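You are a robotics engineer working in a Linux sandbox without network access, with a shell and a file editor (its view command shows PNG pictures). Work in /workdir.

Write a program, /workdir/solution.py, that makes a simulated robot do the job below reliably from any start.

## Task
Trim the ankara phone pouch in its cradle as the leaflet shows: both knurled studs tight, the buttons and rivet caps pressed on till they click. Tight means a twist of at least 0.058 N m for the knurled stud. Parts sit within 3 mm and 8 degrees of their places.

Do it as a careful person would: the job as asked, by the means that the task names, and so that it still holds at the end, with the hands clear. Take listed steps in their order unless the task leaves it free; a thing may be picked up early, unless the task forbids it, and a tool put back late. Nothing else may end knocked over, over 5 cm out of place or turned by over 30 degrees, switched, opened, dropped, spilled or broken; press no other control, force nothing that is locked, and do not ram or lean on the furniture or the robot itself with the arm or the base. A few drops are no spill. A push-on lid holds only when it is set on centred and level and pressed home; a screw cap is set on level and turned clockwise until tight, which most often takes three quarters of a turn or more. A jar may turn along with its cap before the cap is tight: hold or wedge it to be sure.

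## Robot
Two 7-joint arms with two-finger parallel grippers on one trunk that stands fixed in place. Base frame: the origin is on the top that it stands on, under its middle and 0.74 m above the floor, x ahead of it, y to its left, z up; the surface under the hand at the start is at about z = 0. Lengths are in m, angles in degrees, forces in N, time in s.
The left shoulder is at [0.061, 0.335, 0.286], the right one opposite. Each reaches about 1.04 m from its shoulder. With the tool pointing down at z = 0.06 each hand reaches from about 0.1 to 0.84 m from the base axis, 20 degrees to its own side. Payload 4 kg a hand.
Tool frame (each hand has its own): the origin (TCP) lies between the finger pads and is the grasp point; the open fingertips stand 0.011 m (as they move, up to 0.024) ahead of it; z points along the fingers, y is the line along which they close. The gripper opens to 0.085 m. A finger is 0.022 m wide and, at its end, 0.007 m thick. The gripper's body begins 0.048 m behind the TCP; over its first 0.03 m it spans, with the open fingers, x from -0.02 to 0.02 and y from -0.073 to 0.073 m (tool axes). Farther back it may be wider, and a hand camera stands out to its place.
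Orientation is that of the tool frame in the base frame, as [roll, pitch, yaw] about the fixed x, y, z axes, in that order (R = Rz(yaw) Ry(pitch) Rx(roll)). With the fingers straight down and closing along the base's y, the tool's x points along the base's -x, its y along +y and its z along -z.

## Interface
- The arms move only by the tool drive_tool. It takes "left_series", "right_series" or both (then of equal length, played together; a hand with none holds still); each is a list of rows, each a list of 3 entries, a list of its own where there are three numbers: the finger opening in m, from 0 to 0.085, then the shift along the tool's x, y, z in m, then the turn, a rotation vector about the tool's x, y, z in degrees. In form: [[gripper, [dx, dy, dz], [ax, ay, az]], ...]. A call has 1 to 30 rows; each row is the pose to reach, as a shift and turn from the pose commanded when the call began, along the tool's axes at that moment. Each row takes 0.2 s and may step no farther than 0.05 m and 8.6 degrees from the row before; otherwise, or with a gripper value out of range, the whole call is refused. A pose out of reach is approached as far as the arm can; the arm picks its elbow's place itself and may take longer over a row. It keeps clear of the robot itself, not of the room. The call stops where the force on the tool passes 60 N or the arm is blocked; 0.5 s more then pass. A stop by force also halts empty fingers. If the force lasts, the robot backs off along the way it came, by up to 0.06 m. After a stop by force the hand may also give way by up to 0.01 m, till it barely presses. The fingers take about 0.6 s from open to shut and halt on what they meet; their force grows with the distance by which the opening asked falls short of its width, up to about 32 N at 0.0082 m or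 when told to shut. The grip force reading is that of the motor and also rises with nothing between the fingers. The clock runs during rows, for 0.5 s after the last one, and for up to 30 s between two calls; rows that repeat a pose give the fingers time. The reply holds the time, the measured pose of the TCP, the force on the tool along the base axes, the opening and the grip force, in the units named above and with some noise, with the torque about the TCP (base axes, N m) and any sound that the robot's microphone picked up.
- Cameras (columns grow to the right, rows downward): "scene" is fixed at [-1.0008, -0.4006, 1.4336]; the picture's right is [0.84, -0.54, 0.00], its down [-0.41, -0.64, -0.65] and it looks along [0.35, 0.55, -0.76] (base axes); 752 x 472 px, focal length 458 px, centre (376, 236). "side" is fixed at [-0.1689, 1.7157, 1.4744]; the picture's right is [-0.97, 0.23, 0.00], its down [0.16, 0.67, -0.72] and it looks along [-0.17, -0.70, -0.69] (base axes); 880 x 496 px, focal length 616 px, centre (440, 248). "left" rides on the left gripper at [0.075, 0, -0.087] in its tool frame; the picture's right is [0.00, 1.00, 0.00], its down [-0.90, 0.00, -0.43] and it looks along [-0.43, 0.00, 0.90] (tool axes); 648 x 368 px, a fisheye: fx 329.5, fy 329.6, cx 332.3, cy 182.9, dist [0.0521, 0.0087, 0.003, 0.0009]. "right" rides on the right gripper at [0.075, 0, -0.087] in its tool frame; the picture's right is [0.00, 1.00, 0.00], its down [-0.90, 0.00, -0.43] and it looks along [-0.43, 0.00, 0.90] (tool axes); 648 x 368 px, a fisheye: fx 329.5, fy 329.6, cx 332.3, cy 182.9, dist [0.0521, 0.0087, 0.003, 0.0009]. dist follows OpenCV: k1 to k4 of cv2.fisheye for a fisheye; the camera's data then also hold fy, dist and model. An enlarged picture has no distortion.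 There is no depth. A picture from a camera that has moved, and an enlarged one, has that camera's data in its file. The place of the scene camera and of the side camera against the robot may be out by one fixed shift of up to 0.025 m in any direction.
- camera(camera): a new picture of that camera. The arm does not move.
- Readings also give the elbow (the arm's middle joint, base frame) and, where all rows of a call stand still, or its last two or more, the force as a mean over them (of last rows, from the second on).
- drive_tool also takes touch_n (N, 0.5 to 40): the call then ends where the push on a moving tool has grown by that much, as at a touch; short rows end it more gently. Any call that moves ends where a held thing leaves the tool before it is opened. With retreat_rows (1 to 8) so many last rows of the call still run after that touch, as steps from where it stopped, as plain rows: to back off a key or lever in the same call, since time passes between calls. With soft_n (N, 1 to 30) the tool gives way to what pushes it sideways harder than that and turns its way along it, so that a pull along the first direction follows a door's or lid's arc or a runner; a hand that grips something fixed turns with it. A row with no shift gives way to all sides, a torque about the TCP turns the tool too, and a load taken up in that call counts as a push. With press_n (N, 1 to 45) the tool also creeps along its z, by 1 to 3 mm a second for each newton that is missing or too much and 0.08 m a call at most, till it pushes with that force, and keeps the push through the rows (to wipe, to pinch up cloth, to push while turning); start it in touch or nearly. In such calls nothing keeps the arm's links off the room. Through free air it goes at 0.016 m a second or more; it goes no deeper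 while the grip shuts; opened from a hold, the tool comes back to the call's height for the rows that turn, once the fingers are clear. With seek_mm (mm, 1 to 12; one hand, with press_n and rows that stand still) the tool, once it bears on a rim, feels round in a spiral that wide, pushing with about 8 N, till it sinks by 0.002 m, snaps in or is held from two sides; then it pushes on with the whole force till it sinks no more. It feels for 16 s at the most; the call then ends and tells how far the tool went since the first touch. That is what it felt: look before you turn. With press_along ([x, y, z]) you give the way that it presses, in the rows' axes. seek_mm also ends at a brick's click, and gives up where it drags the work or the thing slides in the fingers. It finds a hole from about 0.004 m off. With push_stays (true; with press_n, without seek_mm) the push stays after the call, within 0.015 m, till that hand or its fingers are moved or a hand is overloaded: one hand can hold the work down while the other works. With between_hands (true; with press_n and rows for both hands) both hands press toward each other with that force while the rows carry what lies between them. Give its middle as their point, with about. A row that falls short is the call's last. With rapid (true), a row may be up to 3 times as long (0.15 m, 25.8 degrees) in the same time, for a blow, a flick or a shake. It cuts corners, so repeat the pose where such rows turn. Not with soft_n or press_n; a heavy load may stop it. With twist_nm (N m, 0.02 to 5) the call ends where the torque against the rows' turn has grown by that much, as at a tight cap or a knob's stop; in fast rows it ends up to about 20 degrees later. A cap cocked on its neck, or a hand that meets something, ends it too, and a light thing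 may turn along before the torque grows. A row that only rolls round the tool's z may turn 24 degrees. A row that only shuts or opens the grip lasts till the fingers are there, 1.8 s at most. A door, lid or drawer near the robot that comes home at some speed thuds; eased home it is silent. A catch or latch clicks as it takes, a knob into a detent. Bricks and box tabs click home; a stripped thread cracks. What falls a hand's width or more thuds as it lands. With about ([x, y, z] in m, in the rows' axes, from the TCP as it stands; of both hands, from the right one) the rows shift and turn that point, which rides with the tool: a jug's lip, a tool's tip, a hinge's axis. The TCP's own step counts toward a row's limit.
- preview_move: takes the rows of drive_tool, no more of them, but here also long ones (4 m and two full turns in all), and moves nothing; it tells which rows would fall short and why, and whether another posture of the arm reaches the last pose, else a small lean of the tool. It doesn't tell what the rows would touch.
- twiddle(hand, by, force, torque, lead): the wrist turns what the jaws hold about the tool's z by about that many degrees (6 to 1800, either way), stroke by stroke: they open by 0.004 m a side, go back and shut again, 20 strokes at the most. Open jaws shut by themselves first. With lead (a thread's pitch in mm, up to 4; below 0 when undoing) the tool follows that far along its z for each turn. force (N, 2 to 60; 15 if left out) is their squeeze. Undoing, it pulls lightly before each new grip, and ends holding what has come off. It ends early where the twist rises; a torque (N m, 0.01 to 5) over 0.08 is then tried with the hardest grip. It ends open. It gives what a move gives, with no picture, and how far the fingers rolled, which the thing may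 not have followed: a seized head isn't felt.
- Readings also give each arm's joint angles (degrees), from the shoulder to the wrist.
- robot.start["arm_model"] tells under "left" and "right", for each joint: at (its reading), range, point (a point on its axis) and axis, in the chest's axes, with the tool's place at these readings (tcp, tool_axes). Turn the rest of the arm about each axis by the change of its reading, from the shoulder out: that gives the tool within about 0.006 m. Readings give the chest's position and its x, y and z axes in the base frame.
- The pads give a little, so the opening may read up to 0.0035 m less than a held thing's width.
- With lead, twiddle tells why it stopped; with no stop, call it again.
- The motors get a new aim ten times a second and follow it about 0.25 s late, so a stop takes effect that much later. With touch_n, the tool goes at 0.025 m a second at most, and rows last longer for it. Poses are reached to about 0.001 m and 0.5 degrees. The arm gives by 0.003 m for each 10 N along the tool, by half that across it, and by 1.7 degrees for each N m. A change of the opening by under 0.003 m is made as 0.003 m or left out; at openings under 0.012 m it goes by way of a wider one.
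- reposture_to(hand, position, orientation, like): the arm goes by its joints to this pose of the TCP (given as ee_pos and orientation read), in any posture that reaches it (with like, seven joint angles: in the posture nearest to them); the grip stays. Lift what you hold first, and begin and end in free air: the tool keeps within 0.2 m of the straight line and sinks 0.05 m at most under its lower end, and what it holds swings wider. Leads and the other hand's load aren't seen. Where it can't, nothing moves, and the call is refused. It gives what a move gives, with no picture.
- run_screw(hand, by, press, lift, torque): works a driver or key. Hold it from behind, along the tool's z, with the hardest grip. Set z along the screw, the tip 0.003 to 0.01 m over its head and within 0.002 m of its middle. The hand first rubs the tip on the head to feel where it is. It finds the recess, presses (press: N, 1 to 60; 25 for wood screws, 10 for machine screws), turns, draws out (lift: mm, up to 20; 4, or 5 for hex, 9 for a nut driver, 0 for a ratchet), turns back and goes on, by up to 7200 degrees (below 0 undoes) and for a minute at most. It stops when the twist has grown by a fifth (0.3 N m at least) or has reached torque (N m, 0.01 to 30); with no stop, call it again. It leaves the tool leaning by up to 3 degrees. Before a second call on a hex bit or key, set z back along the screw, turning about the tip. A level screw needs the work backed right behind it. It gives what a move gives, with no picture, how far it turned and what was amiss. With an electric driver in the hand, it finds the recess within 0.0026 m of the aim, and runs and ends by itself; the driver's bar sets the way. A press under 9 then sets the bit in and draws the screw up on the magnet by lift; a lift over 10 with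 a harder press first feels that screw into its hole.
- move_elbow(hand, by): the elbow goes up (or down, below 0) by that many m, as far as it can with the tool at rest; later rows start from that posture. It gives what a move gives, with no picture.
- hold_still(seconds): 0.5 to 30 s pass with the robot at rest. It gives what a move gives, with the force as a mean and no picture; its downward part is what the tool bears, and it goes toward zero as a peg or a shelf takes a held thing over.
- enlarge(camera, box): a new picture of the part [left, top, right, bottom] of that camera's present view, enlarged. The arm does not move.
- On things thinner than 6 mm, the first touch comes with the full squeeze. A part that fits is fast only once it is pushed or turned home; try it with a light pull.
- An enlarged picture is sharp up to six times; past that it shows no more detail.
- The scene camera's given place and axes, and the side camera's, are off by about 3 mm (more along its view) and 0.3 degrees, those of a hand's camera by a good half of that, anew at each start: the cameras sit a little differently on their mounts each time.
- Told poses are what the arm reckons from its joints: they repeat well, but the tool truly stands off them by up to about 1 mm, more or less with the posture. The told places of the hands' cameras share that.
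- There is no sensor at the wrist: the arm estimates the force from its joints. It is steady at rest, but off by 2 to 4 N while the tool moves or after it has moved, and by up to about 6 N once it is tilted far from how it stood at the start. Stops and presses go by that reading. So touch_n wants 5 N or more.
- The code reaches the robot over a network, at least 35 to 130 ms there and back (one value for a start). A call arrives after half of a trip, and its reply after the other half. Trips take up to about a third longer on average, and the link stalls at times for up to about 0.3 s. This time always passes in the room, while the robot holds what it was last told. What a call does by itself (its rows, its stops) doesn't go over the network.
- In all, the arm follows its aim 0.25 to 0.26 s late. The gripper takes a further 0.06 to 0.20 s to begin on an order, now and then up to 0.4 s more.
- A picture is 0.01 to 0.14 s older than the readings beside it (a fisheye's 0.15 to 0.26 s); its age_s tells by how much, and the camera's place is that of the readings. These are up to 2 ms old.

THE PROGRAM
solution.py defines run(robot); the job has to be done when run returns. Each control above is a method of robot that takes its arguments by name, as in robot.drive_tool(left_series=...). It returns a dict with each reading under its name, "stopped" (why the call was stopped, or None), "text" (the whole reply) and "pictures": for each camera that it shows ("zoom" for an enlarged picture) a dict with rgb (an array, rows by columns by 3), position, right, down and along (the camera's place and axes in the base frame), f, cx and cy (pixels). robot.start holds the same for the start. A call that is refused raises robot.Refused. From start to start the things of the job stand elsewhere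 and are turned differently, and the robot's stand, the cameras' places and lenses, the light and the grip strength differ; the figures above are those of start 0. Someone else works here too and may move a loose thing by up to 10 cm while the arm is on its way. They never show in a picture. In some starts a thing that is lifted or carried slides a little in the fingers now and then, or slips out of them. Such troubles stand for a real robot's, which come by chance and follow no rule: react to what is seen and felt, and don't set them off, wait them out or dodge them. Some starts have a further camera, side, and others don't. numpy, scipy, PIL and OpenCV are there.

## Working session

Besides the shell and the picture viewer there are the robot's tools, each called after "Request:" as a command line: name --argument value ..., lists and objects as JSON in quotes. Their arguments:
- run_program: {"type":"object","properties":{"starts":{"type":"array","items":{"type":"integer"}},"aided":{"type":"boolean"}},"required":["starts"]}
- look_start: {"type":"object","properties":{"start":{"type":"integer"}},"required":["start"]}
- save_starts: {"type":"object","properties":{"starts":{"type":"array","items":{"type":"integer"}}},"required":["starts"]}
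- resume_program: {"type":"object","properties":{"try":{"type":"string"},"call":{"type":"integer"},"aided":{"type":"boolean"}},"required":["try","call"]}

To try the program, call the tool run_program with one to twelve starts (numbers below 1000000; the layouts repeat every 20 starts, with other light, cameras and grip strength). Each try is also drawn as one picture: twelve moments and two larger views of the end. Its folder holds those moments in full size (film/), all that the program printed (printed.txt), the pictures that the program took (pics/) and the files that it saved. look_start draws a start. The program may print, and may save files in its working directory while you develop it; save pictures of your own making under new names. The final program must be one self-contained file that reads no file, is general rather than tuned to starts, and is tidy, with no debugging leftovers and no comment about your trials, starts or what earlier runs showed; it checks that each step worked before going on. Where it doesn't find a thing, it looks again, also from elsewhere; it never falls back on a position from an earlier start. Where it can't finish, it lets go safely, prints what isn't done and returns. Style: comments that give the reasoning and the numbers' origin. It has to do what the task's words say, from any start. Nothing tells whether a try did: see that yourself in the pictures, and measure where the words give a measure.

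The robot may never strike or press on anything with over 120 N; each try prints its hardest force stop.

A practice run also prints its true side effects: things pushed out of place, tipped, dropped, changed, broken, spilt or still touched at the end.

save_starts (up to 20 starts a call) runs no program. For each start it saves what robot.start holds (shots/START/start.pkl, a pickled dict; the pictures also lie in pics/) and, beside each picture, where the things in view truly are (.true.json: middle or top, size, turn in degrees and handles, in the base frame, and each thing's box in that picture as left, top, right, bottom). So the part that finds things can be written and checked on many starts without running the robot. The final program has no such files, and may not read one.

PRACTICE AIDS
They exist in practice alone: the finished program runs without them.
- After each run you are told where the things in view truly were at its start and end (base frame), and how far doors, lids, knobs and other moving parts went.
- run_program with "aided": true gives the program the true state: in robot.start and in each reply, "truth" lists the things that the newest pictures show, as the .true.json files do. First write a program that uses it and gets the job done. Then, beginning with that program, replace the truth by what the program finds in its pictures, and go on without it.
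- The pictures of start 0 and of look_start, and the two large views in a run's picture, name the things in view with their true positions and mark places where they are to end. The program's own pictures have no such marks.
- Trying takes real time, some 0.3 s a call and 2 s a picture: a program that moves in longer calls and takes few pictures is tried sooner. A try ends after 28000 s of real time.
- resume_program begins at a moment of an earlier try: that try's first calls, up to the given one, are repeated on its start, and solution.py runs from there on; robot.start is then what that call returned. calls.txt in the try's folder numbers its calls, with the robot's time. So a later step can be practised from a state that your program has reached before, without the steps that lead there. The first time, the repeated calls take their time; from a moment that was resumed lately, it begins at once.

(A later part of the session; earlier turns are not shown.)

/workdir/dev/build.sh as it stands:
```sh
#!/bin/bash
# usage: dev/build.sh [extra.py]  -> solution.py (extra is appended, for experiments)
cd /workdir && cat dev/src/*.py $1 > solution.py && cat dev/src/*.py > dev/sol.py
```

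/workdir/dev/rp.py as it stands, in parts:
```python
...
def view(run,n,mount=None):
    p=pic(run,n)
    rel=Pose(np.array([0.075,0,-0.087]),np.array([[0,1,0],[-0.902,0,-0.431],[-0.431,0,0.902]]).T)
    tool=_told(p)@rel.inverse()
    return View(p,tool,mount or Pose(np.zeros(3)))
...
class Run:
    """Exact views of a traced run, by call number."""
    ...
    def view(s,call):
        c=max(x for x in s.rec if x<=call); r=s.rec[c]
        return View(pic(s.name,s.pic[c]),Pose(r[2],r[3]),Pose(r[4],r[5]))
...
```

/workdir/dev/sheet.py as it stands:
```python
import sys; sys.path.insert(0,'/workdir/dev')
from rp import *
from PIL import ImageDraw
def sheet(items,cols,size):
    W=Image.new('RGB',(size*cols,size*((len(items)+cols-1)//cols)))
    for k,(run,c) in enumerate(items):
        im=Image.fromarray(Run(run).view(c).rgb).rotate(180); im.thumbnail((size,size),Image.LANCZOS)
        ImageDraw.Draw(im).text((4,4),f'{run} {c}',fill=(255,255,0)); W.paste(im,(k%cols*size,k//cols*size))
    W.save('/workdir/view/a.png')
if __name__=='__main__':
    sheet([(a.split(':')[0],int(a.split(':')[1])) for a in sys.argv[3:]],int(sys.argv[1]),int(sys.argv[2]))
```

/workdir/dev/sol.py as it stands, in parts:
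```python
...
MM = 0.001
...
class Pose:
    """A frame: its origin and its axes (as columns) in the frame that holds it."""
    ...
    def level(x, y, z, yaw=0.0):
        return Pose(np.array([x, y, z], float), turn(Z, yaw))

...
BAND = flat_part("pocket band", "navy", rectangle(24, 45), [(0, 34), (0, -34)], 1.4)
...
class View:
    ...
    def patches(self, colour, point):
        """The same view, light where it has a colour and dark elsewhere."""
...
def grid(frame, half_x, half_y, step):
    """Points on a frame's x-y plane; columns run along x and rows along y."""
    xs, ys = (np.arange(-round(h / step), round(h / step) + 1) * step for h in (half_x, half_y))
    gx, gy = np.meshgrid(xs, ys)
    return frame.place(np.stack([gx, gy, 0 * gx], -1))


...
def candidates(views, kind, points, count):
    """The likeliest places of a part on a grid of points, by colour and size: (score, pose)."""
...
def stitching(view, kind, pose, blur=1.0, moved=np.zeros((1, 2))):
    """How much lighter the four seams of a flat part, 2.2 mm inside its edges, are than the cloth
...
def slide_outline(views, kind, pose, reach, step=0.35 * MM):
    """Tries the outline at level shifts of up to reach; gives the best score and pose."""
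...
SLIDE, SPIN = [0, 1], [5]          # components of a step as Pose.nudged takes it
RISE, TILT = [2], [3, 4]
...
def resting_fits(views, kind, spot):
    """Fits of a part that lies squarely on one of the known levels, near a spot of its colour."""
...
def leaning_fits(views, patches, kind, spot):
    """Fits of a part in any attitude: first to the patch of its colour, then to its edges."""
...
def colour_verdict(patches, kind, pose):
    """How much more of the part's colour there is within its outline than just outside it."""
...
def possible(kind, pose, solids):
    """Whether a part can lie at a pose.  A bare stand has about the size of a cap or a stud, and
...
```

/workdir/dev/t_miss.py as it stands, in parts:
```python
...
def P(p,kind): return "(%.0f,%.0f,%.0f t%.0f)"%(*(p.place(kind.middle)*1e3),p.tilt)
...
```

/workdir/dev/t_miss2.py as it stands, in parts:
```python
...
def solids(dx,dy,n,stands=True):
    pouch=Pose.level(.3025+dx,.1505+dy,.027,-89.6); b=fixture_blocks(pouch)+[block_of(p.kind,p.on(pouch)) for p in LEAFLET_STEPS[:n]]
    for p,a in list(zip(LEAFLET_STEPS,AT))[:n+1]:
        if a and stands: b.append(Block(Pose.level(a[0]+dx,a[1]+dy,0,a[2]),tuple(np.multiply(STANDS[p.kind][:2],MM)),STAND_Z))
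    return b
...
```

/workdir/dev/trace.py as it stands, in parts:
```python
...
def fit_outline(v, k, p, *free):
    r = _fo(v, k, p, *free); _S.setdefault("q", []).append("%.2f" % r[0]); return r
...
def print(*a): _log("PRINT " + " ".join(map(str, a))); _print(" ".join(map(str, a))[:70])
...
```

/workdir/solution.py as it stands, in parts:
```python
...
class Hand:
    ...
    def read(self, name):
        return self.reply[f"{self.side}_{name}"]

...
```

```bash
cd /workdir && cat dev/rp.py; sed -n 1,40p dev/t_miss.py; grep -n "" runs/033_start114/calls.txt | sed -n 538,546p | cut -c1-150; cat dev/src/20_view.py | sed -n 1,108p
```

```text
"""Views from a run's saved pictures."""
import sys,glob,json,os,pickle;sys.path.insert(0,'/workdir/dev')
import numpy as np, cv2, ds
from sol import *
from PIL import Image
_s=pickle.load(open('/workdir/shots/0/start.pkl','rb'))
def _told(p): return Pose(np.array(p['position'],float),np.array([p[n] for n in ('right','down','along')],float).T)
KN={'strap loop':STRAP,'tab':TAB,'band':BAND,'stud':STUD,'large':LARGE,'white':WHITE,'orange cov':ORANGE,'green cov':GREEN,'rivet':CAP}
def pic(run,n):
    f=[f for f in glob.glob(f'/workdir/runs/{run}/pics/{n:03d}_*.png') if 'scene' not in f and 'side' not in f][0]
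    p=json.load(open(f[:-4]+'.json'));p['rgb']=np.array(Image.open(f).convert('RGB'));return p
def numbers(run): return sorted({int(os.path.basename(f)[:3]) for f in glob.glob(f'/workdir/runs/{run}/pics/*.png')})
def view(run,n,mount=None):
    p=pic(run,n)
    rel=Pose(np.array([0.075,0,-0.087]),np.array([[0,1,0],[-0.902,0,-0.431],[-0.431,0,0.902]]).T)
    tool=_told(p)@rel.inverse()
    return View(p,tool,mount or Pose(np.zeros(3)))
def truth0(k):
    T={}
    for f in glob.glob(f'/workdir/shots/{k%20}/pics/*.true.json'):
        d=json.load(open(f))
        for t in (d if isinstance(d,list) else d['things']): T[(t['name'],tuple(t['centre']))]=t
    return list(T.values())
class Run:
    """Exact views of a traced run, by call number."""
    def __init__(s,name):
        import pn
        s.dir,calls,pics=pn.table(name); s.name=os.path.basename(s.dir); s.pic=dict(zip(calls[-len(pics):],pics)); s.rec={}
        f=open(s.dir+'/views.pkl','rb')
        while True:
            try: r=pickle.load(f)
            except EOFError: break
            s.rec[r[0]]=r
        s.trace=open(s.dir+'/trace.txt',errors='ignore').read().splitlines()
    def view(s,call):
        c=max(x for x in s.rec if x<=call); r=s.rec[c]
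        return View(pic(s.name,s.pic[c]),Pose(r[2],r[3]),Pose(r[4],r[5]))
    def pouch(s,pose):
        st=pickle.load(open(s.dir+'/state.pkl','rb')); p=Pouch(pose)
        p.marks,p.looks,p.print=np.c_[st['marks'][:,:2],np.zeros(len(st['marks']))],st['looks'].astype(np.float32),st['print'].astype(np.float32); return p
import sys; sys.path.insert(0,'/workdir/dev')
import pn, rp, sol
from sol import *
def views_of(run,cs):
    d,calls,pics=pn.table(run); m=dict(zip(calls[-len(pics):],pics)); return [rp.view(run,m[c]) for c in cs]
def P(p,kind): return "(%.0f,%.0f,%.0f t%.0f)"%(*(p.place(kind.middle)*1e3),p.tilt)
def near_of(v,z):
    a=v.camera.axes[:,2]; return v.camera.at+a*(z-v.camera.at[2])/a[2]
def explain(run,cs,kind,z=.021,n=3):
    views=views_of(run,cs); near=near_of(views[-1],z)
    spots=candidates(views[-1:],kind,grid(Pose(near),.06,.06,MM),3); patches=[v.patches(kind.colour,near) for v in views]
    r=measure(views,views,kind,near)
    print(run[-3:],cs,kind.name,'near',np.round(near*1e3),'->',r and P(r,kind),'spots',[(round(s,2),round(norm(p.at-near)*1e3)) for s,p in spots])
    if not spots or not n: return
    spot=min(spots,key=lambda s:norm(s[1].at-near))[1]
    for nm,f in (('rest',resting_fits(views,kind,spot)),('lean',leaning_fits(views,patches,kind,spot))):
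        print('   ',nm,' '.join('%s s%.2f c%.2f h%.1f'%(P(p,kind),s,colour_verdict(patches,kind,p),hole_verdict(views,kind,p)) for s,p in sorted(f,key=lambda t:-t[0])[:n]))
if __name__=='__main__':
    for cs in ((359,361),(415,417),(464,466)): explain('032_start114',cs,LARGE)
    for cs in ((571,573),(655,657),(795,797),(632,634),(719,721)): explain('032_start111',cs,CAP)
    for cs in ((248,250),(254,256)): explain('032_start119',cs,STUD,.011)
538:538 1006.2 s drive_tool
539:539 1006.2 s preview_move
540:540 1009.5 s drive_tool
541:541 1009.6 s enlarge
542:542 1011.4 s drive_tool
543:543 1011.4 s enlarge
544:544 1013.6 s preview_move
545:545 1015.6 s drive_tool
546:546 1015.6 s enlarge


# ---------------------------------------------------------------------------- pictures

class View:
    """One hand-camera picture, fisheye or enlarged, with the geometry to measure in it."""

    def __init__(self, picture, tool, mount):
        self.rgb, self.tool = picture["rgb"], tool
        self.f, self.centre = picture["f"], np.array([picture["cx"], picture["cy"]])
        self.dist = picture.get("dist")
        axes = np.array([picture[name] for name in ("right", "down", "along")], float).T
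        self.told = tool.inverse() @ Pose(np.array(picture["position"], float), axes)
        self.remount(mount)
        self._cache = {}

    def remount(self, mount):
        """Corrects the camera's told place by a small motion in the tool's frame."""
        self.camera = self.tool @ mount @ self.told

    def project(self, points):
        seen = self.camera.local(points)
        depth = np.maximum(seen[..., 2:], 1e-6)
        if self.dist is None:
            return self.centre + self.f * seen[..., :2] / depth
        off_axis = np.maximum(np.hypot(seen[..., :1], seen[..., 1:2]), 1e-9)
        angle = np.arctan2(off_axis, depth)
        bent = angle * np.polyval([*self.dist[::-1], 1.0], angle ** 2)
        return self.centre + self.f * bent * seen[..., :2] / off_axis

    def inside(self, pixels, margin=2):
        size = np.array(self.rgb.shape[1::-1])
        return np.all((pixels >= margin) & (pixels < size - margin), axis=-1)

    def scale(self, point):
        """Pixels per m at a point."""
        return self.f / norm(point - self.camera.at)

    def plan(self, points):
        """The picture resampled at a grid of points, and which of them it shows."""
        pixels = self.project(points).astype(np.float32)
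        # Rays that pass the open fingertips on the far side are hidden, but for the gap.
        rays = self.tool.local(points) - self.told.at
        passing = self.told.at + rays * (0.1 / np.maximum(rays[..., 2:], 1e-6))
        clear = (passing[..., 0] > 0.014) | ((abs(passing[..., 1]) < 0.038) & (passing[..., 0] > -0.05))
        shown = self.inside(pixels) & clear
        middle = tuple(n // 2 for n in points.shape[:2])
        shrink = norm(points[0, 1] - points[0, 0]) * self.scale(points[middle])
        smooth = cv2.GaussianBlur(self.rgb, (0, 0), 0.4 * shrink) if shrink > 1.5 else self.rgb
        return cv2.remap(smooth, pixels, None, cv2.INTER_LINEAR), shown

    def showing(self, rgb):
        """The same view with another picture."""
        view = copy.copy(self)
        view.rgb, view._cache = rgb, {}
        return view

    def cover(self, kind, pose):
        """A mask of the pixels that a thing covers, with a rim of 1.5 mm."""
        mask = np.zeros(self.rgb.shape[:2], np.uint8)
        pixels = np.clip(self.project(pose.place(kind.cloud)), -9999, 9999)
        hull = cv2.convexHull(pixels.astype(np.int32))
        cv2.fillConvexPoly(mask, hull, 1)
        return cv2.polylines(mask, [hull], True, 1, math.ceil(3 * MM * self.scale(pose.at)))

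    def painted(self, mask):
        """The same view with the masked pixels in a dark teal, which no part has."""
        return self.showing(np.where(mask[..., None], np.uint8([40, 55, 52]), self.rgb))

    def patches(self, colour, point):
        """The same view, light where it has a colour and dark elsewhere."""
        shrink = 1 / (self.scale(point) * 0.4 * MM)
        small = cv2.resize(self.rgb, None, fx=shrink, fy=shrink, interpolation=cv2.INTER_AREA)
        likeness = colour_map(small, colour, 0.4 * MM).astype(np.float32)
        if colour == "navy":
            # Its white dots and seams, under 2.8 mm wide, belong to it.
            likeness = cv2.morphologyEx(likeness, cv2.MORPH_CLOSE,
                                        cv2.getStructuringElement(cv2.MORPH_ELLIPSE, (7, 7)))
        likeness = cv2.resize(likeness, self.rgb.shape[1::-1])
        return self.showing(np.dstack([100 + 150 * likeness] * 3).astype(np.uint8))

    def filtered(self, blur):
        """After a blur of so many pixels: the colour gradient's products (xx, xy, yy), and the
        lightness.  The logarithm makes what is in the hand's shadow count as in the sun."""
        blur = round(max(blur, 1.0) * 4) / 4
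        if blur not in self._cache:
            image = cv2.GaussianBlur(np.log(self.rgb.astype(np.float32) + 25.0), (0, 0), blur)
            gx, gy = (cv2.Sobel(image, cv2.CV_32F, *d, scale=blur / 8) for d in ((1, 0), (0, 1)))
            self._cache[blur] = (np.dstack([g.sum(-1) for g in (gx * gx, gx * gy, gy * gy)]),
                                 image.mean(-1))
        return self._cache[blur]


def wide(views):
    """The fisheye pictures among views, without the enlarged ones."""
    return [view for view in views if view.dist is not None]


def sample(image, pixels):
    """Values of an image at a two-dimensional array of pixel places."""
    return cv2.remap(image, pixels.astype(np.float32), None, cv2.INTER_LINEAR)


def grid(frame, half_x, half_y, step):
    """Points on a frame's x-y plane; columns run along x and rows along y."""
    xs, ys = (np.arange(-round(h / step), round(h / step) + 1) * step for h in (half_x, half_y))
    gx, gy = np.meshgrid(xs, ys)
    return frame.place(np.stack([gx, gy, 0 * gx], -1))
```

```bash
cd /workdir && bash dev/build.sh && cat > dev/t_band.py <<'E'
import sys; sys.path.insert(0,'/workdir/dev')
from t_miss2 import *
R=rp.Run('033_start114')
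for cs in ((541,543),(595,597)):
    views=[R.view(c) for c in cs]; near=np.array([.3764,.3855,.021]); so=solids(0,.05,9); kind=BAND
    spots=candidates(views[-1:],kind,grid(Pose(near),.06,.06,MM),3); patches=[v.patches(kind.colour,near) for v in views]
    print([(round(s,2),np.round(p.at*1e3),p.yaw) for s,p in spots])
    spot=spots[0][1]
    for nm,f in (('rest',resting_fits(views,kind,spot)),('lean',leaning_fits(views,patches,kind,spot))):
        for s,p in sorted(f,key=lambda t:-t[0])[:4]:
            print(nm,P(p,kind),'%.1f s%.2f c%.2f seam%.2f'%(p.yaw,s,colour_verdict(patches,kind,p),np.mean([stitching(v,kind,p) for v in views])),possible(kind,p,so))
    t=Pose.level(.3773,.3892,.017,90.1); s,p=fit_outline(views,kind,slide_outline(views,kind,t,2*MM)[1],SLIDE+SPIN); print('true',P(p,kind),'%.1f s%.2f c%.2f seam%.2f'%(p.yaw,s,colour_verdict(patches,kind,p),np.mean([stitching(v,kind,p) for v in views])))
E
python3 dev/t_band.py; python3 dev/sheet.py 4 330 033_start114:541 033_start114:543 033_start114:595 033_start114:597
```

```text
[(0.72, array([377., 390.,  21.]), 89.99999999999999)]
rest (378,391,19 t0) 90.8 s0.31 c0.94 seam0.10 True
rest (378,391,19 t0) -89.2 s0.31 c0.94 seam0.10 True
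rest (378,390,19 t0) -91.5 s0.27 c0.91 seam0.02 True
rest (378,390,19 t0) 88.5 s0.27 c0.91 seam0.02 True
lean (377,390,14 t5) 90.3 s0.43 c0.94 seam0.06 True
lean (377,390,14 t5) -89.7 s0.43 c0.94 seam0.06 True
lean (375,392,10 t0) 90.2 s0.40 c0.92 seam0.11 False
lean (375,392,10 t0) -89.8 s0.40 c0.92 seam0.11 False
true (378,391,19 t0) 90.2 s0.26 c0.93 seam0.11
[(0.73, array([375., 390.,  21.]), 89.99999999999999)]
rest (377,389,19 t0) 90.1 s0.63 c0.92 seam0.31 True
rest (377,389,19 t0) -89.9 s0.63 c0.92 seam0.31 True
rest (377,389,19 t0) -89.9 s0.62 c0.92 seam0.31 True
rest (377,389,19 t0) 90.1 s0.62 c0.92 seam0.31 True
lean (377,389,18 t3) 90.9 s0.51 c0.93 seam0.11 True
lean (377,389,18 t3) -89.1 s0.51 c0.93 seam0.11 True
lean (377,389,18 t4) 90.9 s0.49 c0.93 seam0.14 True
lean (377,389,18 t4) -89.1 s0.49 c0.93 seam0.14 True
true (377,389,19 t0) 90.1 s0.62 c0.92 seam0.31
```

View /workdir/view/a.png

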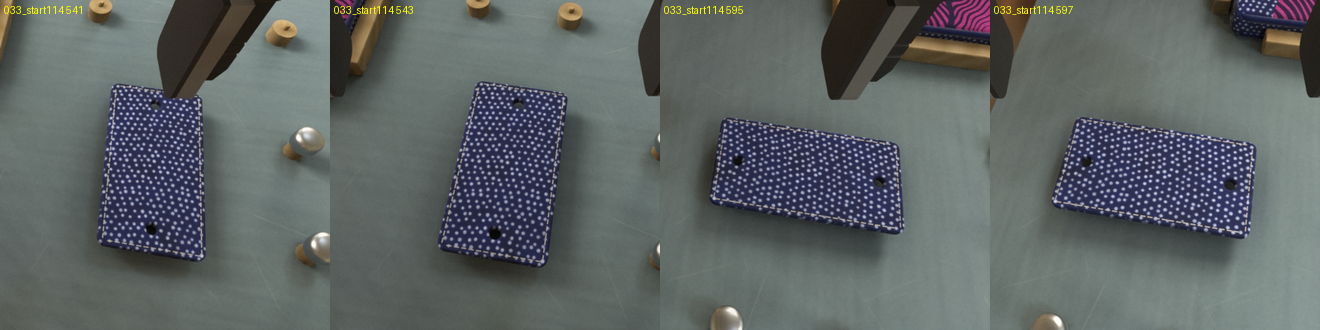

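```bash
cd /workdir && cat > dev/t_band.py <<'E'
import sys; sys.path.insert(0,'/workdir/dev')
from t_miss2 import *
R=rp.Run('033_start114')
for c in (541,543,546,595,597,600):
    v=R.view(c); t=Pose.level(.3773,.3892,.017,90.1); s,p=fit_outline([v],BAND,slide_outline([v],BAND,t,4*MM)[1],SLIDE+SPIN)
    s2,p2=fit_outline([v],BAND,p,SLIDE+SPIN+RISE)
    r=R.rec[c]
    print(c,r[1],np.round(p.at*1e3,1),'%.1f s%.2f'%(p.yaw,s),np.round(p2.at*1e3,1),'s%.2f'%s2,'tool',np.round(r[2]*1e3),'mount',np.round(r[4]*1e3,1),np.round(Rotation.from_matrix(r[5]).as_rotvec(degrees=True),2))
E
python3 dev/t_band.py; grep -a "hold L\|solve_mount" runs/033_start114/trace.txt | sed 's/  */ /g' | cut -c1-150 | head -20; cat runs/033_start114/pics/$(python3 -c "
import sys; sys.path.insert(0,'dev'); import rp; R=rp.Run('033_start114'); print('%03d'%R.pic[541])")_*.json | head -c 600
```

```text
541 left [378.  390.1  17. ] 90.1 s0.51 [377.9 390.1  16.9] s0.52 tool [396. 327. 111.] mount [ 0.7 -1.9 -1.2] [ 0.04 -0.08  0.  ]
543 left [378.1 390.9  17. ] 90.2 s0.62 [378.1 390.9  17. ] s0.63 tool [386. 387. 111.] mount [ 0.7 -1.9 -1.2] [ 0.04 -0.08  0.  ]
546 left [378.3 390.3  17. ] 90.2 s0.67 [378.2 390.4  16.7] s0.68 tool [376. 390.  44.] mount [ 0.7 -1.9 -1.2] [ 0.04 -0.08  0.  ]
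595 left [377.3 389.2  17. ] 90.1 s0.62 [377.3 389.2  17. ] s0.63 tool [435. 404. 111.] mount [ 0.7 -1.9 -1.2] [ 0.04 -0.08  0.  ]
597 left [377.3 389.2  17. ] 90.2 s0.64 [377.3 389.2  17. ] s0.65 tool [376. 393. 111.] mount [ 0.7 -1.9 -1.2] [ 0.04 -0.08  0.  ]
600 left [378.2 390.1  17. ] 90.2 s0.69 [378.2 390.1  17. ] s0.66 tool [381. 389.  50.] mount [ 0.7 -1.9 -1.2] [ 0.04 -0.08  0.  ]
 41 43 solve_mount [V,V,V] [P(303.8,199.0,26.7 y-89.8 t0.5),P(302.2,198.3,25.6 y-89.8 t0.3),P(301.5,200.0,25.6 y-89.8 t0.4)] -> [P(0.7,-1.0,-1.2 y0.0 
 51 60 solve_mount [V,V,V] [P(303.3,202.0,26.1 y-89.9 t0.1),P(303.4,199.1,26.3 y-89.9 t0.3),P(300.8,198.9,25.8 y-89.9 t0.2)] -> [P(1.3,-1.4,-1.0 y0.0 
 276 670 hold L -> None at [288.1, 8.8, 17.0] mount [0.7, -1.0, -1.2] gap 68.0 F 16 W [1.7, -0.2, 1.3] held [-0.0, 0.0, 14.9]
 279 674 hold L -> None at [301.0, 146.0, 41.3] mount [0.7, -1.2, -1.2] gap 68.0 F 16 W [0.1, 0.3, 1.7] held [0.0, -0.0, 14.9]
 285 679 hold L -> None at [303.2, 145.0, 27.2] mount [0.7, -1.2, -1.2] gap 68.0 F 15 W [-0.6, 0.0, 3.9] held [0.4, 0.2, 14.9]
 306 709 hold L -> None at [287.9, -65.4, 17.0] mount [0.7, -1.2, -1.2] gap 26.0 F 13 W [0.3, -0.4, 2.1] held [0.2, -0.0, 18.7]
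 390 826 hold L -> None at [417.5, 263.1, 9.0] mount [0.7, -1.8, -1.2] gap 26.8 F 16 W [1.2, 0.7, 0.8] held [0.2, 0.0, 20.0]
 393 830 hold L -> None at [302.2, 160.6, 40.2] mount [0.7, -1.8, -1.2] gap 26.8 F 16 W [0.0, -0.3, 2.5] held [0.3, -0.0, 20.0]
 400 835 hold L -> None at [302.7, 161.7, 32.4] mount [0.7, -1.8, -1.2] gap 26.8 F 16 W [-0.4, -1.6, 5.3] held [0.5, -0.0, 20.0]
 470 925 hold L -> None at [272.4, 465.1, 17.0] mount [0.7, -1.8, -1.2] gap 20.4 F 16 W [1.5, -0.5, 3.3] held [-0.3, 0.0, 18.9]
 473 930 hold L -> None at [301.0, 209.5, 37.3] mount [0.7, -1.5, -1.2] gap 20.4 F 16 W [0.3, 0.8, -0.6] held [0.1, -0.0, 18.9]
 482 937 hold L -> None at [302.8, 209.9, 28.4] mount [0.7, -1.5, -1.2] gap 20.4 F 15 W [0.0, -1.3, 1.0] held [-0.3, 0.3, 18.9]
 513 971 hold L -> None at [272.4, 410.3, 17.0] mount [0.7, -1.5, -1.2] gap 20.4 F 14 W [0.6, -0.9, 2.1] held [-0.9, 0.0, 19.0]
 516 976 hold L -> None at [270.4, 209.5, 37.9] mount [0.7, -1.9, -1.2] gap 20.4 F 14 W [1.1, -0.4, 2.2] held [-0.8, 0.0, 19.0]
 523 981 hold L -> None at [272.0, 209.3, 28.2] mount [0.7, -1.9, -1.2] gap 20.4 F 13 W [0.7, 1.6, 5.8] held [-0.3, -0.0, 18.9]
 606 1082 hold L -> None at [378.2, 390.1, 17.0] mount [0.7, -1.9, -1.2] gap 48.0 F 16 W [0.1, 0.8, 0.9] held [0.2, -0.0, 18.8]
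 609 1087 hold L -> None at [302.2, 258.3, 41.9] mount [0.7, -1.4, -1.2] gap 48.0 F 16 W [-0.8, 0.8, -1.4] held [0.3, -0.0, 18.8]
 616 1093 hold L -> None at [302.6, 259.2, 29.7] mount [0.7, -1.4, -1.2] gap 48.0 F 16 W [0.7, 0.8, 2.2] held [0.2, 0.1, 18.8]
 640 1120 hold L -> None at [352.9, 464.5, 17.0] mount [0.7, -1.4, -1.2] gap 13.6 F 18 W [1.0, -0.7, 0.9] held [0.3, -0.0, 20.1]
 643 1125 hold L -> None at [336.5, 259.1, 40.6] mount [0.7, -1.3, -1.2] gap 13.6 F 18 W [2.1, 0.0, 3.8] held [0.3, -0.0, 20.1]
{"position": [0.4723, 0.3402, 0.1964], "right": [0.1761, -0.9844, 0.0019], "down": [-0.8858, -0.1577, 0.4365], "along": [-0.4294, -0.0786, -0.8997], "f": 788.3, "cx": 601.5, "cy": 332.6, "age_s": 0.233}
```

```bash
cd /workdir && cat > dev/x_caps.py <<'E'

_STEPS = {0: 0, 1: 0, 2: 1, 3: 1, 4: 0, 5: 2, 6: 1, 7: 0, 8: 1, 9: 0, 10: 3, 11: 3}
E
bash dev/build.sh "dev/trace.py dev/x_drops.py dev/x_caps.py" && python3 -c "import ast;ast.parse(open('solution.py').read())"
```

```text
(no output)
```

Request:
run_program --starts '[20,34,36,37,39,52]' --aided true

```text
start 20: the program ran to its end; ended at 2440 s after 1829 calls; force stops 0; side effects: none; picture: runs/034_start20/film.png
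truly, at the start (base frame, m): dotted pocket band middle [0.377, 0.34, 0.019], turned -90.0 degrees; yellow closing tab middle [0.287, -0.041, 0.019], turned -90.0 degrees; strap loop middle [0.362, -0.024, 0.019], turned -90.0 degrees; strap loop middle [0.362, -0.119, 0.019], turned -90.0 degrees; knurled stud middle [0.439, 0.242, 0.015], turned -71.0 degrees; knurled stud middle [0.499, 0.212, 0.006], turned 173.0 degrees; rivet cap middle [0.407, 0.415, 0.021], turned -90.0 degrees; rivet cap middle [0.352, 0.415, 0.021], turned -90.0 degrees; large button middle [0.287, -0.115, 0.023], turned -90.0 degrees; green covered button middle [0.272, 0.36, 0.022], turned -90.0 degrees; orange covered button middle [0.272, 0.415, 0.022], turned -90.0 degrees; white covered button middle [0.272, 0.305, 0.022], turned -90.0 degrees; stiffened phone pouch middle [0.302, 0.15, 0.025], turned -90.0 degrees; pouch work board middle [0.342, 0.15, 0.01], turned -90.0 degrees; pouch leaflet middle [0.624, 0.129, 0.133], turned -89.0 degrees; folded green pouch middle [0.26, 0.75, 0.009], turned -86.0 degrees
truly, at the end (base frame, m): dotted pocket band middle [0.303, 0.208, 0.029], turned -90.0 degrees; yellow closing tab middle [0.303, 0.096, 0.029], turned -89.0 degrees; strap loop middle [0.338, 0.093, 0.029], turned -90.0 degrees; strap loop middle [0.268, 0.093, 0.029], turned -91.0 degrees; knurled stud middle [0.338, 0.097, 0.041], turned -70.0 degrees; knurled stud middle [0.268, 0.097, 0.041], turned -171.0 degrees; rivet cap middle [0.27, 0.208, 0.035], turned -84.0 degrees; rivet cap middle [0.338, 0.208, 0.035], turned -9.0 degrees; large button middle [0.303, 0.112, 0.037], turned -144.0 degrees; green covered button middle [0.272, 0.159, 0.032], turned -121.0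 degrees; orange covered button middle [0.303, 0.159, 0.032], turned -92.0 degrees; white covered button middle [0.334, 0.159, 0.032], turned -108.0 degrees; folded green pouch middle [0.26, 0.75, 0.009], turned -86.0 degrees; folded orange pouch middle [0.16, 0.715, 0.009], turned -96.0 degrees; coiled strap middle [0.061, 0.731, 0.009], turned 90.0 degrees; pink mailer right lid wing middle [0.283, 0.943, 0.002], turned to 0.0 degrees (shut 90.0, open 0.0)
truly, parts that move: pink mailer right lid wing turns from 90 (shut) to 0 (open) degrees: 0 at the start, 0 to 0 on the way, 0 at the end

start 34: the program ran to its end; ended at 3984 s after 2798 calls; force stops 0; side effects: none; picture: runs/034_start34/film.png
truly, at the start (base frame, m): dotted pocket band middle [0.377, 0.39, 0.019], turned -90.0 degrees; yellow closing tab middle [0.287, 0.009, 0.019], turned -90.0 degrees; strap loop middle [0.362, 0.026, 0.019], turned -90.0 degrees; strap loop middle [0.362, -0.069, 0.019], turned -90.0 degrees; knurled stud middle [0.214, 0.247, 0.015], turned -151.0 degrees; knurled stud middle [0.249, -0.097, 0.015], turned -35.0 degrees; rivet cap middle [0.407, 0.465, 0.021], turned -90.0 degrees; rivet cap middle [0.352, 0.465, 0.021], turned -90.0 degrees; large button middle [0.287, -0.065, 0.023], turned -90.0 degrees; green covered button middle [0.272, 0.41, 0.022], turned -90.0 degrees; orange covered button middle [0.272, 0.465, 0.022], turned -90.0 degrees; white covered button middle [0.272, 0.355, 0.022], turned -90.0 degrees; stiffened phone pouch middle [0.302, 0.2, 0.025], turned -90.0 degrees; pouch work board middle [0.342, 0.2, 0.01], turned -90.0 degrees; pouch leaflet middle [0.609, 0.281, 0.133], turned -87.0 degrees; folded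 green pouch middle [0.26, 0.8, 0.009], turned -86.0 degrees
truly, at the end (base frame, m): dotted pocket band middle [0.303, 0.259, 0.029], turned -90.0 degrees; yellow closing tab middle [0.303, 0.146, 0.029], turned -90.0 degrees; strap loop middle [0.339, 0.144, 0.029], turned -89.0 degrees; strap loop middle [0.269, 0.144, 0.029], turned -88.0 degrees; knurled stud middle [0.268, 0.147, 0.041], turned -159.0 degrees; knurled stud middle [0.338, 0.147, 0.041], turned -36.0 degrees; rivet cap middle [0.424, 0.27, 0.016], turned 66.0 degrees; rivet cap middle [0.422, 0.283, 0.013], turned -73.0 degrees; large button middle [0.303, 0.162, 0.037], turned -143.0 degrees; green covered button middle [0.272, 0.209, 0.032], turned 176.0 degrees; orange covered button middle [0.303, 0.209, 0.032], turned -90.0 degrees; white covered button middle [0.334, 0.209, 0.032], turned -90.0 degrees; folded green pouch middle [0.26, 0.8, 0.009], turned -86.0 degrees; folded orange pouch middle [0.16, 0.765, 0.009], turned -96.0 degrees; coiled strap middle [0.06, 0.781, 0.009], turned 90.0 degrees
failed rivet34
failed rivet-34

start 36: the program ran to its end; ended at 1780 s after 1407 calls; force stops 0; side effects: none; picture: runs/034_start36/film.png
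truly, at the start (base frame, m): dotted pocket band middle [0.377, 0.34, 0.019], turned -90.0 degrees; yellow closing tab middle [0.287, -0.041, 0.019], turned -90.0 degrees; strap loop middle [0.362, -0.024, 0.019], turned -90.0 degrees; strap loop middle [0.362, -0.119, 0.019], turned -90.0 degrees; knurled stud middle [0.25, -0.148, 0.015], turned -41.0 degrees; knurled stud middle [0.437, -0.034, 0.015], turned -41.0 degrees; rivet cap middle [0.407, 0.415, 0.021], turned -90.0 degrees; rivet cap middle [0.352, 0.415, 0.021], turned -90.0 degrees; large button middle [0.287, -0.115, 0.023], turned -90.0 degrees; green covered button middle [0.272, 0.36, 0.022], turned -90.0 degrees; orange covered button middle [0.272, 0.415, 0.022], turned -90.0 degrees; white covered button middle [0.272, 0.305, 0.022], turned -90.0 degrees; stiffened phone pouch middle [0.302, 0.15, 0.025], turned -90.0 degrees; pouch leaflet middle [0.609, 0.077, 0.133], turned -89.0 degrees; pouch work board middle [0.342, 0.15, 0.01], turned -90.0 degrees; folded green pouch middle [0.26, 0.75, 0.009], turned -86.0 degrees
truly, at the end (base frame, m): dotted pocket band middle [0.304, 0.209, 0.029], turned -90.0 degrees; yellow closing tab middle [0.303, 0.096, 0.029], turned -92.0 degrees; strap loop middle [0.338, 0.093, 0.029], turned -90.0 degrees; strap loop middle [0.268, 0.094, 0.029], turned -90.0 degrees; knurled stud middle [0.268, 0.098, 0.041], turned -36.0 degrees; knurled stud middle [0.338, 0.097, 0.041], turned -32.0 degrees; rivet cap middle [0.27, 0.209, 0.035], turned -27.0 degrees; rivet cap middle [0.338, 0.208, 0.035], turned -66.0 degrees; large button middle [0.303, 0.112, 0.037], turned 93.0 degrees; green covered button middle [0.272, 0.16, 0.032], turned -153.0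 degrees; orange covered button middle [0.303, 0.159, 0.032], turned -91.0 degrees; white covered button middle [0.334, 0.159, 0.032], turned -92.0 degrees; folded green pouch middle [0.26, 0.75, 0.009], turned -86.0 degrees; folded orange pouch middle [0.16, 0.715, 0.009], turned -96.0 degrees; coiled strap middle [0.06, 0.731, 0.009], turned 90.0 degrees; pink mailer right lid wing middle [0.283, 0.943, 0.002], turned to 0.0 degrees (shut 90.0, open 0.0)
truly, parts that move: pink mailer right lid wing turns from 90 (shut) to 0 (open) degrees: 0 at the start, 0 to 0 on the way, 0 at the end

start 37: the program ran to its end; ended at 2203 s after 1688 calls; force stops 0; side effects: trim rivet1 is still touched; picture: runs/034_start37/film.png
truly, at the start (base frame, m): dotted pocket band middle [0.377, 0.39, 0.019], turned -90.0 degrees; yellow closing tab middle [0.287, 0.009, 0.019], turned -90.0 degrees; strap loop middle [0.362, 0.026, 0.019], turned -90.0 degrees; strap loop middle [0.362, -0.069, 0.019], turned -90.0 degrees; knurled stud middle [0.421, 0.102, 0.015], turned 44.0 degrees; knurled stud middle [0.494, 0.134, 0.006], turned 81.0 degrees; rivet cap middle [0.407, 0.465, 0.021], turned -90.0 degrees; rivet cap middle [0.352, 0.465, 0.021], turned -90.0 degrees; large button middle [0.287, -0.065, 0.023], turned -90.0 degrees; green covered button middle [0.272, 0.41, 0.022], turned -90.0 degrees; orange covered button middle [0.272, 0.465, 0.022], turned -90.0 degrees; white covered button middle [0.272, 0.355, 0.022], turned -90.0 degrees; stiffened phone pouch middle [0.302, 0.2, 0.025], turned -90.0 degrees; pouch work board middle [0.342, 0.2, 0.01], turned -90.0 degrees; pouch leaflet middle [0.615, 0.2, 0.133], turned -90.0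 degrees
truly, at the end (base frame, m): dotted pocket band middle [0.303, 0.257, 0.029], turned -90.0 degrees; yellow closing tab middle [0.304, 0.145, 0.029], turned -90.0 degrees; strap loop middle [0.339, 0.143, 0.029], turned -89.0 degrees; strap loop middle [0.269, 0.143, 0.029], turned -89.0 degrees; knurled stud middle [0.338, 0.147, 0.041], turned -155.0 degrees; knurled stud middle [0.268, 0.147, 0.041], turned 55.0 degrees; rivet cap middle [0.28, 0.26, 0.047], turned -150.0 degrees; rivet cap middle [0.337, 0.258, 0.035], turned -79.0 degrees; large button middle [0.303, 0.162, 0.037], turned -156.0 degrees; green covered button middle [0.272, 0.209, 0.032], turned -92.0 degrees; orange covered button middle [0.303, 0.209, 0.032], turned -90.0 degrees; white covered button middle [0.334, 0.209, 0.032], turned -171.0 degrees; stiffened phone pouch middle [0.303, 0.2, 0.025], turned -90.0 degrees; pouch work board middle [0.342, 0.2, 0.01], turned -90.0 degrees; pouch leaflet middle [0.615, 0.2, 0.133], turned -90.0 degrees; folded green pouch middle [0.26, 0.8, 0.009], turned -86.0 degrees
CRASH

start 39: the program ran to its end; ended at 1862 s after 1432 calls; force stops 0; side effects: none; picture: runs/034_start39/film.png
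truly, at the start (base frame, m): dotted pocket band middle [0.377, 0.34, 0.019], turned -90.0 degrees; yellow closing tab middle [0.287, -0.041, 0.019], turned -90.0 degrees; strap loop middle [0.362, -0.024, 0.019], turned -90.0 degrees; strap loop middle [0.362, -0.119, 0.019], turned -90.0 degrees; knurled stud middle [0.365, 0.281, 0.015], turned -85.0 degrees; knurled stud middle [0.224, -0.039, 0.015], turned -113.0 degrees; rivet cap middle [0.407, 0.415, 0.021], turned -90.0 degrees; rivet cap middle [0.352, 0.415, 0.021], turned -90.0 degrees; large button middle [0.287, -0.115, 0.023], turned -90.0 degrees; green covered button middle [0.272, 0.36, 0.022], turned -90.0 degrees; orange covered button middle [0.272, 0.415, 0.022], turned -90.0 degrees; white covered button middle [0.272, 0.305, 0.022], turned -90.0 degrees; stiffened phone pouch middle [0.302, 0.15, 0.025], turned -90.0 degrees; pouch leaflet middle [0.611, 0.104, 0.133], turned -96.0 degrees; pouch work board middle [0.342, 0.15, 0.01], turned -90.0 degrees; folded green pouch middle [0.26, 0.75, 0.009], turned -86.0 degrees
truly, at the end (base frame, m): dotted pocket band middle [0.304, 0.21, 0.029], turned -90.0 degrees; yellow closing tab middle [0.304, 0.098, 0.029], turned -90.0 degrees; strap loop middle [0.339, 0.095, 0.029], turned -90.0 degrees; strap loop middle [0.269, 0.094, 0.029], turned -89.0 degrees; knurled stud middle [0.339, 0.099, 0.041], turned -67.0 degrees; knurled stud middle [0.269, 0.099, 0.041], turned -98.0 degrees; rivet cap middle [0.27, 0.21, 0.035], turned -81.0 degrees; rivet cap middle [0.338, 0.21, 0.035], turned -62.0 degrees; large button middle [0.304, 0.114, 0.037], turned -95.0 degrees; green covered button middle [0.273, 0.161, 0.032], turned -165.0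 degrees; orange covered button middle [0.304, 0.161, 0.032], turned -89.0 degrees; white covered button middle [0.335, 0.161, 0.032], turned -86.0 degrees; folded green pouch middle [0.26, 0.75, 0.009], turned -86.0 degrees; folded orange pouch middle [0.16, 0.715, 0.009], turned -96.0 degrees; coiled strap middle [0.061, 0.731, 0.009], turned 90.0 degrees; pink mailer right lid wing middle [0.283, 0.943, 0.002], turned to 0.0 degrees (shut 90.0, open 0.0)
truly, parts that move: pink mailer right lid wing turns from 90 (shut) to 0 (open) degrees: 0 at the start, 0 to 0 on the way, 0 at the end

start 52: the program ran to its end; ended at 2529 s after 2007 calls; force stops 0; side effects: none; picture: runs/034_start52/film.png
truly, at the start (base frame, m): dotted pocket band middle [0.377, 0.34, 0.019], turned -90.0 degrees; yellow closing tab middle [0.287, -0.041, 0.019], turned -90.0 degrees; strap loop middle [0.362, -0.024, 0.019], turned -90.0 degrees; strap loop middle [0.362, -0.119, 0.019], turned -90.0 degrees; knurled stud middle [0.491, 0.213, 0.006], turned -5.0 degrees; knurled stud middle [0.164, -0.097, 0.006], turned -80.0 degrees; rivet cap middle [0.407, 0.415, 0.021], turned -90.0 degrees; rivet cap middle [0.352, 0.415, 0.021], turned -90.0 degrees; large button middle [0.287, -0.115, 0.023], turned -90.0 degrees; green covered button middle [0.272, 0.36, 0.022], turned -90.0 degrees; orange covered button middle [0.272, 0.415, 0.022], turned -90.0 degrees; white covered button middle [0.272, 0.305, 0.022], turned -90.0 degrees; stiffened phone pouch middle [0.302, 0.15, 0.025], turned -90.0 degrees; pouch work board middle [0.342, 0.15, 0.01], turned -90.0 degrees; pouch leaflet middle [0.615, 0.16, 0.133], turned -91.0 degrees; folded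 green pouch middle [0.26, 0.75, 0.009], turned -86.0 degrees
truly, at the end (base frame, m): dotted pocket band middle [0.301, 0.206, 0.035], turned -88.0 degrees; yellow closing tab middle [0.305, 0.094, 0.034], turned -88.0 degrees; strap loop middle [0.34, 0.093, 0.031], turned -88.0 degrees; strap loop middle [0.27, 0.091, 0.038], turned -87.0 degrees; knurled stud middle [0.271, 0.094, 0.05], turned 53.0 degrees; knurled stud middle [0.34, 0.096, 0.043], turned -83.0 degrees; rivet cap middle [0.335, 0.207, 0.037], turned -90.0 degrees; rivet cap middle [0.293, 0.208, 0.042], turned -98.0 degrees; large button middle [0.304, 0.11, 0.042], turned -58.0 degrees; green covered button middle [0.272, 0.156, 0.041], turned -46.0 degrees; orange covered button middle [0.303, 0.157, 0.038], turned -91.0 degrees; white covered button middle [0.333, 0.158, 0.034], turned -89.0 degrees; folded green pouch middle [0.26, 0.75, 0.009], turned -86.0 degrees; folded orange pouch middle [0.16, 0.715, 0.009], turned -96.0 degrees; coiled strap middle [0.06, 0.731, 0.009], turned 90.0 degrees; pink mailer right lid wing middle [0.283, 0.943, 0.002], turned to 0.0 degrees (shut 90.0, open 0.0)
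truly, parts that move: pink mailer right lid wing turns from 90 (shut) to 0 (open) degrees: 0 at the start, 0 to 0 on the way, 0 at the end
failed rivet-34
```

```bash
cd /workdir; bash dev/build.sh; for s in 20 34 36 37 39 52; do echo "== $s: $(grep -ac INJECT runs/034_start$s/trace.txt) drops"; grep -a RESULT runs/034_start$s/trace.txt | awk '{printf "%s:%s a%s t%s @%s | ", $4,$5,$7,$9,$11}'; echo; done; tail -22 runs/034_start37/trace.txt | cut -c1-190
```

```text
== 20: 12 drops
knurled35:ok a1 t97 @118 | knurled-35:ok a1 t97 @218 | large0:again a1 t82 @347 | large0:ok a2 t203 @411 | white31:ok a1 t138 @583 | green-31:ok a1 t96 @749 | rivet34:again a1 t140 @885 | rivet34:again a1 t77 @988 | rivet34:ok a1 t92 @1053 | rivet-34:again a3 t493 @1359 | rivet-34:again a1 t74 @1675 | rivet-34:ok a1 t94 @1738 | 
== 34: 10 drops
knurled35:ok a1 t119 @125 | knurled-35:ok a1 t105 @300 | large0:again a1 t82 @439 | large0:ok a1 t140 @501 | white31:ok a1 t94 @626 | green-31:ok a1 t99 @768 | rivet34:again a1 t82 @909 | rivet34:again a3 t238 @979 | rivet34:FAILED a6 t1111 @1164 | rivet-34:FAILED a6 t664 @2326 | 
== 36: 12 drops
knurled35:ok a1 t107 @185 | knurled-35:ok a1 t105 @285 | large0:again a1 t122 @415 | large0:ok a1 t168 @499 | white31:ok a1 t95 @643 | green-31:ok a1 t99 @779 | rivet34:again a1 t71 @918 | rivet34:again a1 t171 @981 | rivet34:ok a1 t94 @1091 | rivet-34:again a1 t73 @1194 | rivet-34:again a1 t75 @1257 | rivet-34:ok a1 t98 @1321 | 
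== 37: 10 drops
knurled35:ok a4 t413 @130 | knurled-35:ok a1 t96 @454 | large0:again a1 t120 @583 | large0:ok a1 t94 @668 | white31:ok a2 t243 @769 | green-31:ok a1 t99 @1006 | rivet34:again a1 t79 @1150 | rivet34:again a1 t73 @1216 | rivet34:ok a3 t314 @1278 | 
== 39: 12 drops
knurled35:ok a1 t148 @127 | knurled-35:ok a1 t104 @253 | large0:again a1 t169 @386 | large0:ok a1 t190 @501 | white31:ok a2 t176 @656 | green-31:ok a1 t107 @844 | rivet34:again a1 t74 @986 | rivet34:again a1 t81 @1050 | rivet34:ok a1 t103 @1117 | rivet-34:again a1 t79 @1218 | rivet-34:again a1 t79 @1282 | rivet-34:ok a1 t101 @1345 | 
== 52: 10 drops
knurled35:ok a1 t107 @123 | knurled-35:ok a1 t120 @311 | large0:again a4 t248 @466 | large0:ok a2 t169 @680 | white31:ok a1 t93 @848 | green-31:ok a1 t88 @993 | rivet34:again a1 t72 @1243 | rivet34:again a1 t81 @1305 | rivet34:ok a1 t139 @1375 | rivet-34:FAILED a6 t370 @1677 | 
  File "solution.py", line 1991, in fit
    carrier = self.bring(place)
  File "solution.py", line 1858, in bring
    self.set_down(plan.hand, place, plan.drop)
    ~~~~~~~~~~~~~^^^^^^^^^^^^^^^^^^^^^^^^^^^^^
  File "solution.py", line 2181, in _set_down
    try: _sd(s, *a)
         ~~~^^^^^^^
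  File "solution.py", line 2060, in g
    try: r = f(*a, **k)
             ~^^^^^^^^^
  File "solution.py", line 1818, in set_down
    self.travel(hand, drop.shifted(hover), step=0.025, rest=3)
    ~~~~~~~~~~~^^^^^^^^^^^^^^^^^^^^^^^^^^^^^^^^^^^^^^^^^^^^^^^
  File "solution.py", line 2167, in _travel
    k = int(rng.integers(1, len(path) - 1))
            ~~~~~~~~~~~~^^^^^^^^^^^^^^^^^^
  File "numpy/random/_generator.pyx", line 677, in numpy.random._generator.Generator.integers
  File "numpy/random/_bounded_integers.pyx", line 1334, in numpy.random._bounded_integers._rand_int64
ValueError: low >= high

1688  2203 PRINT CRASH
```

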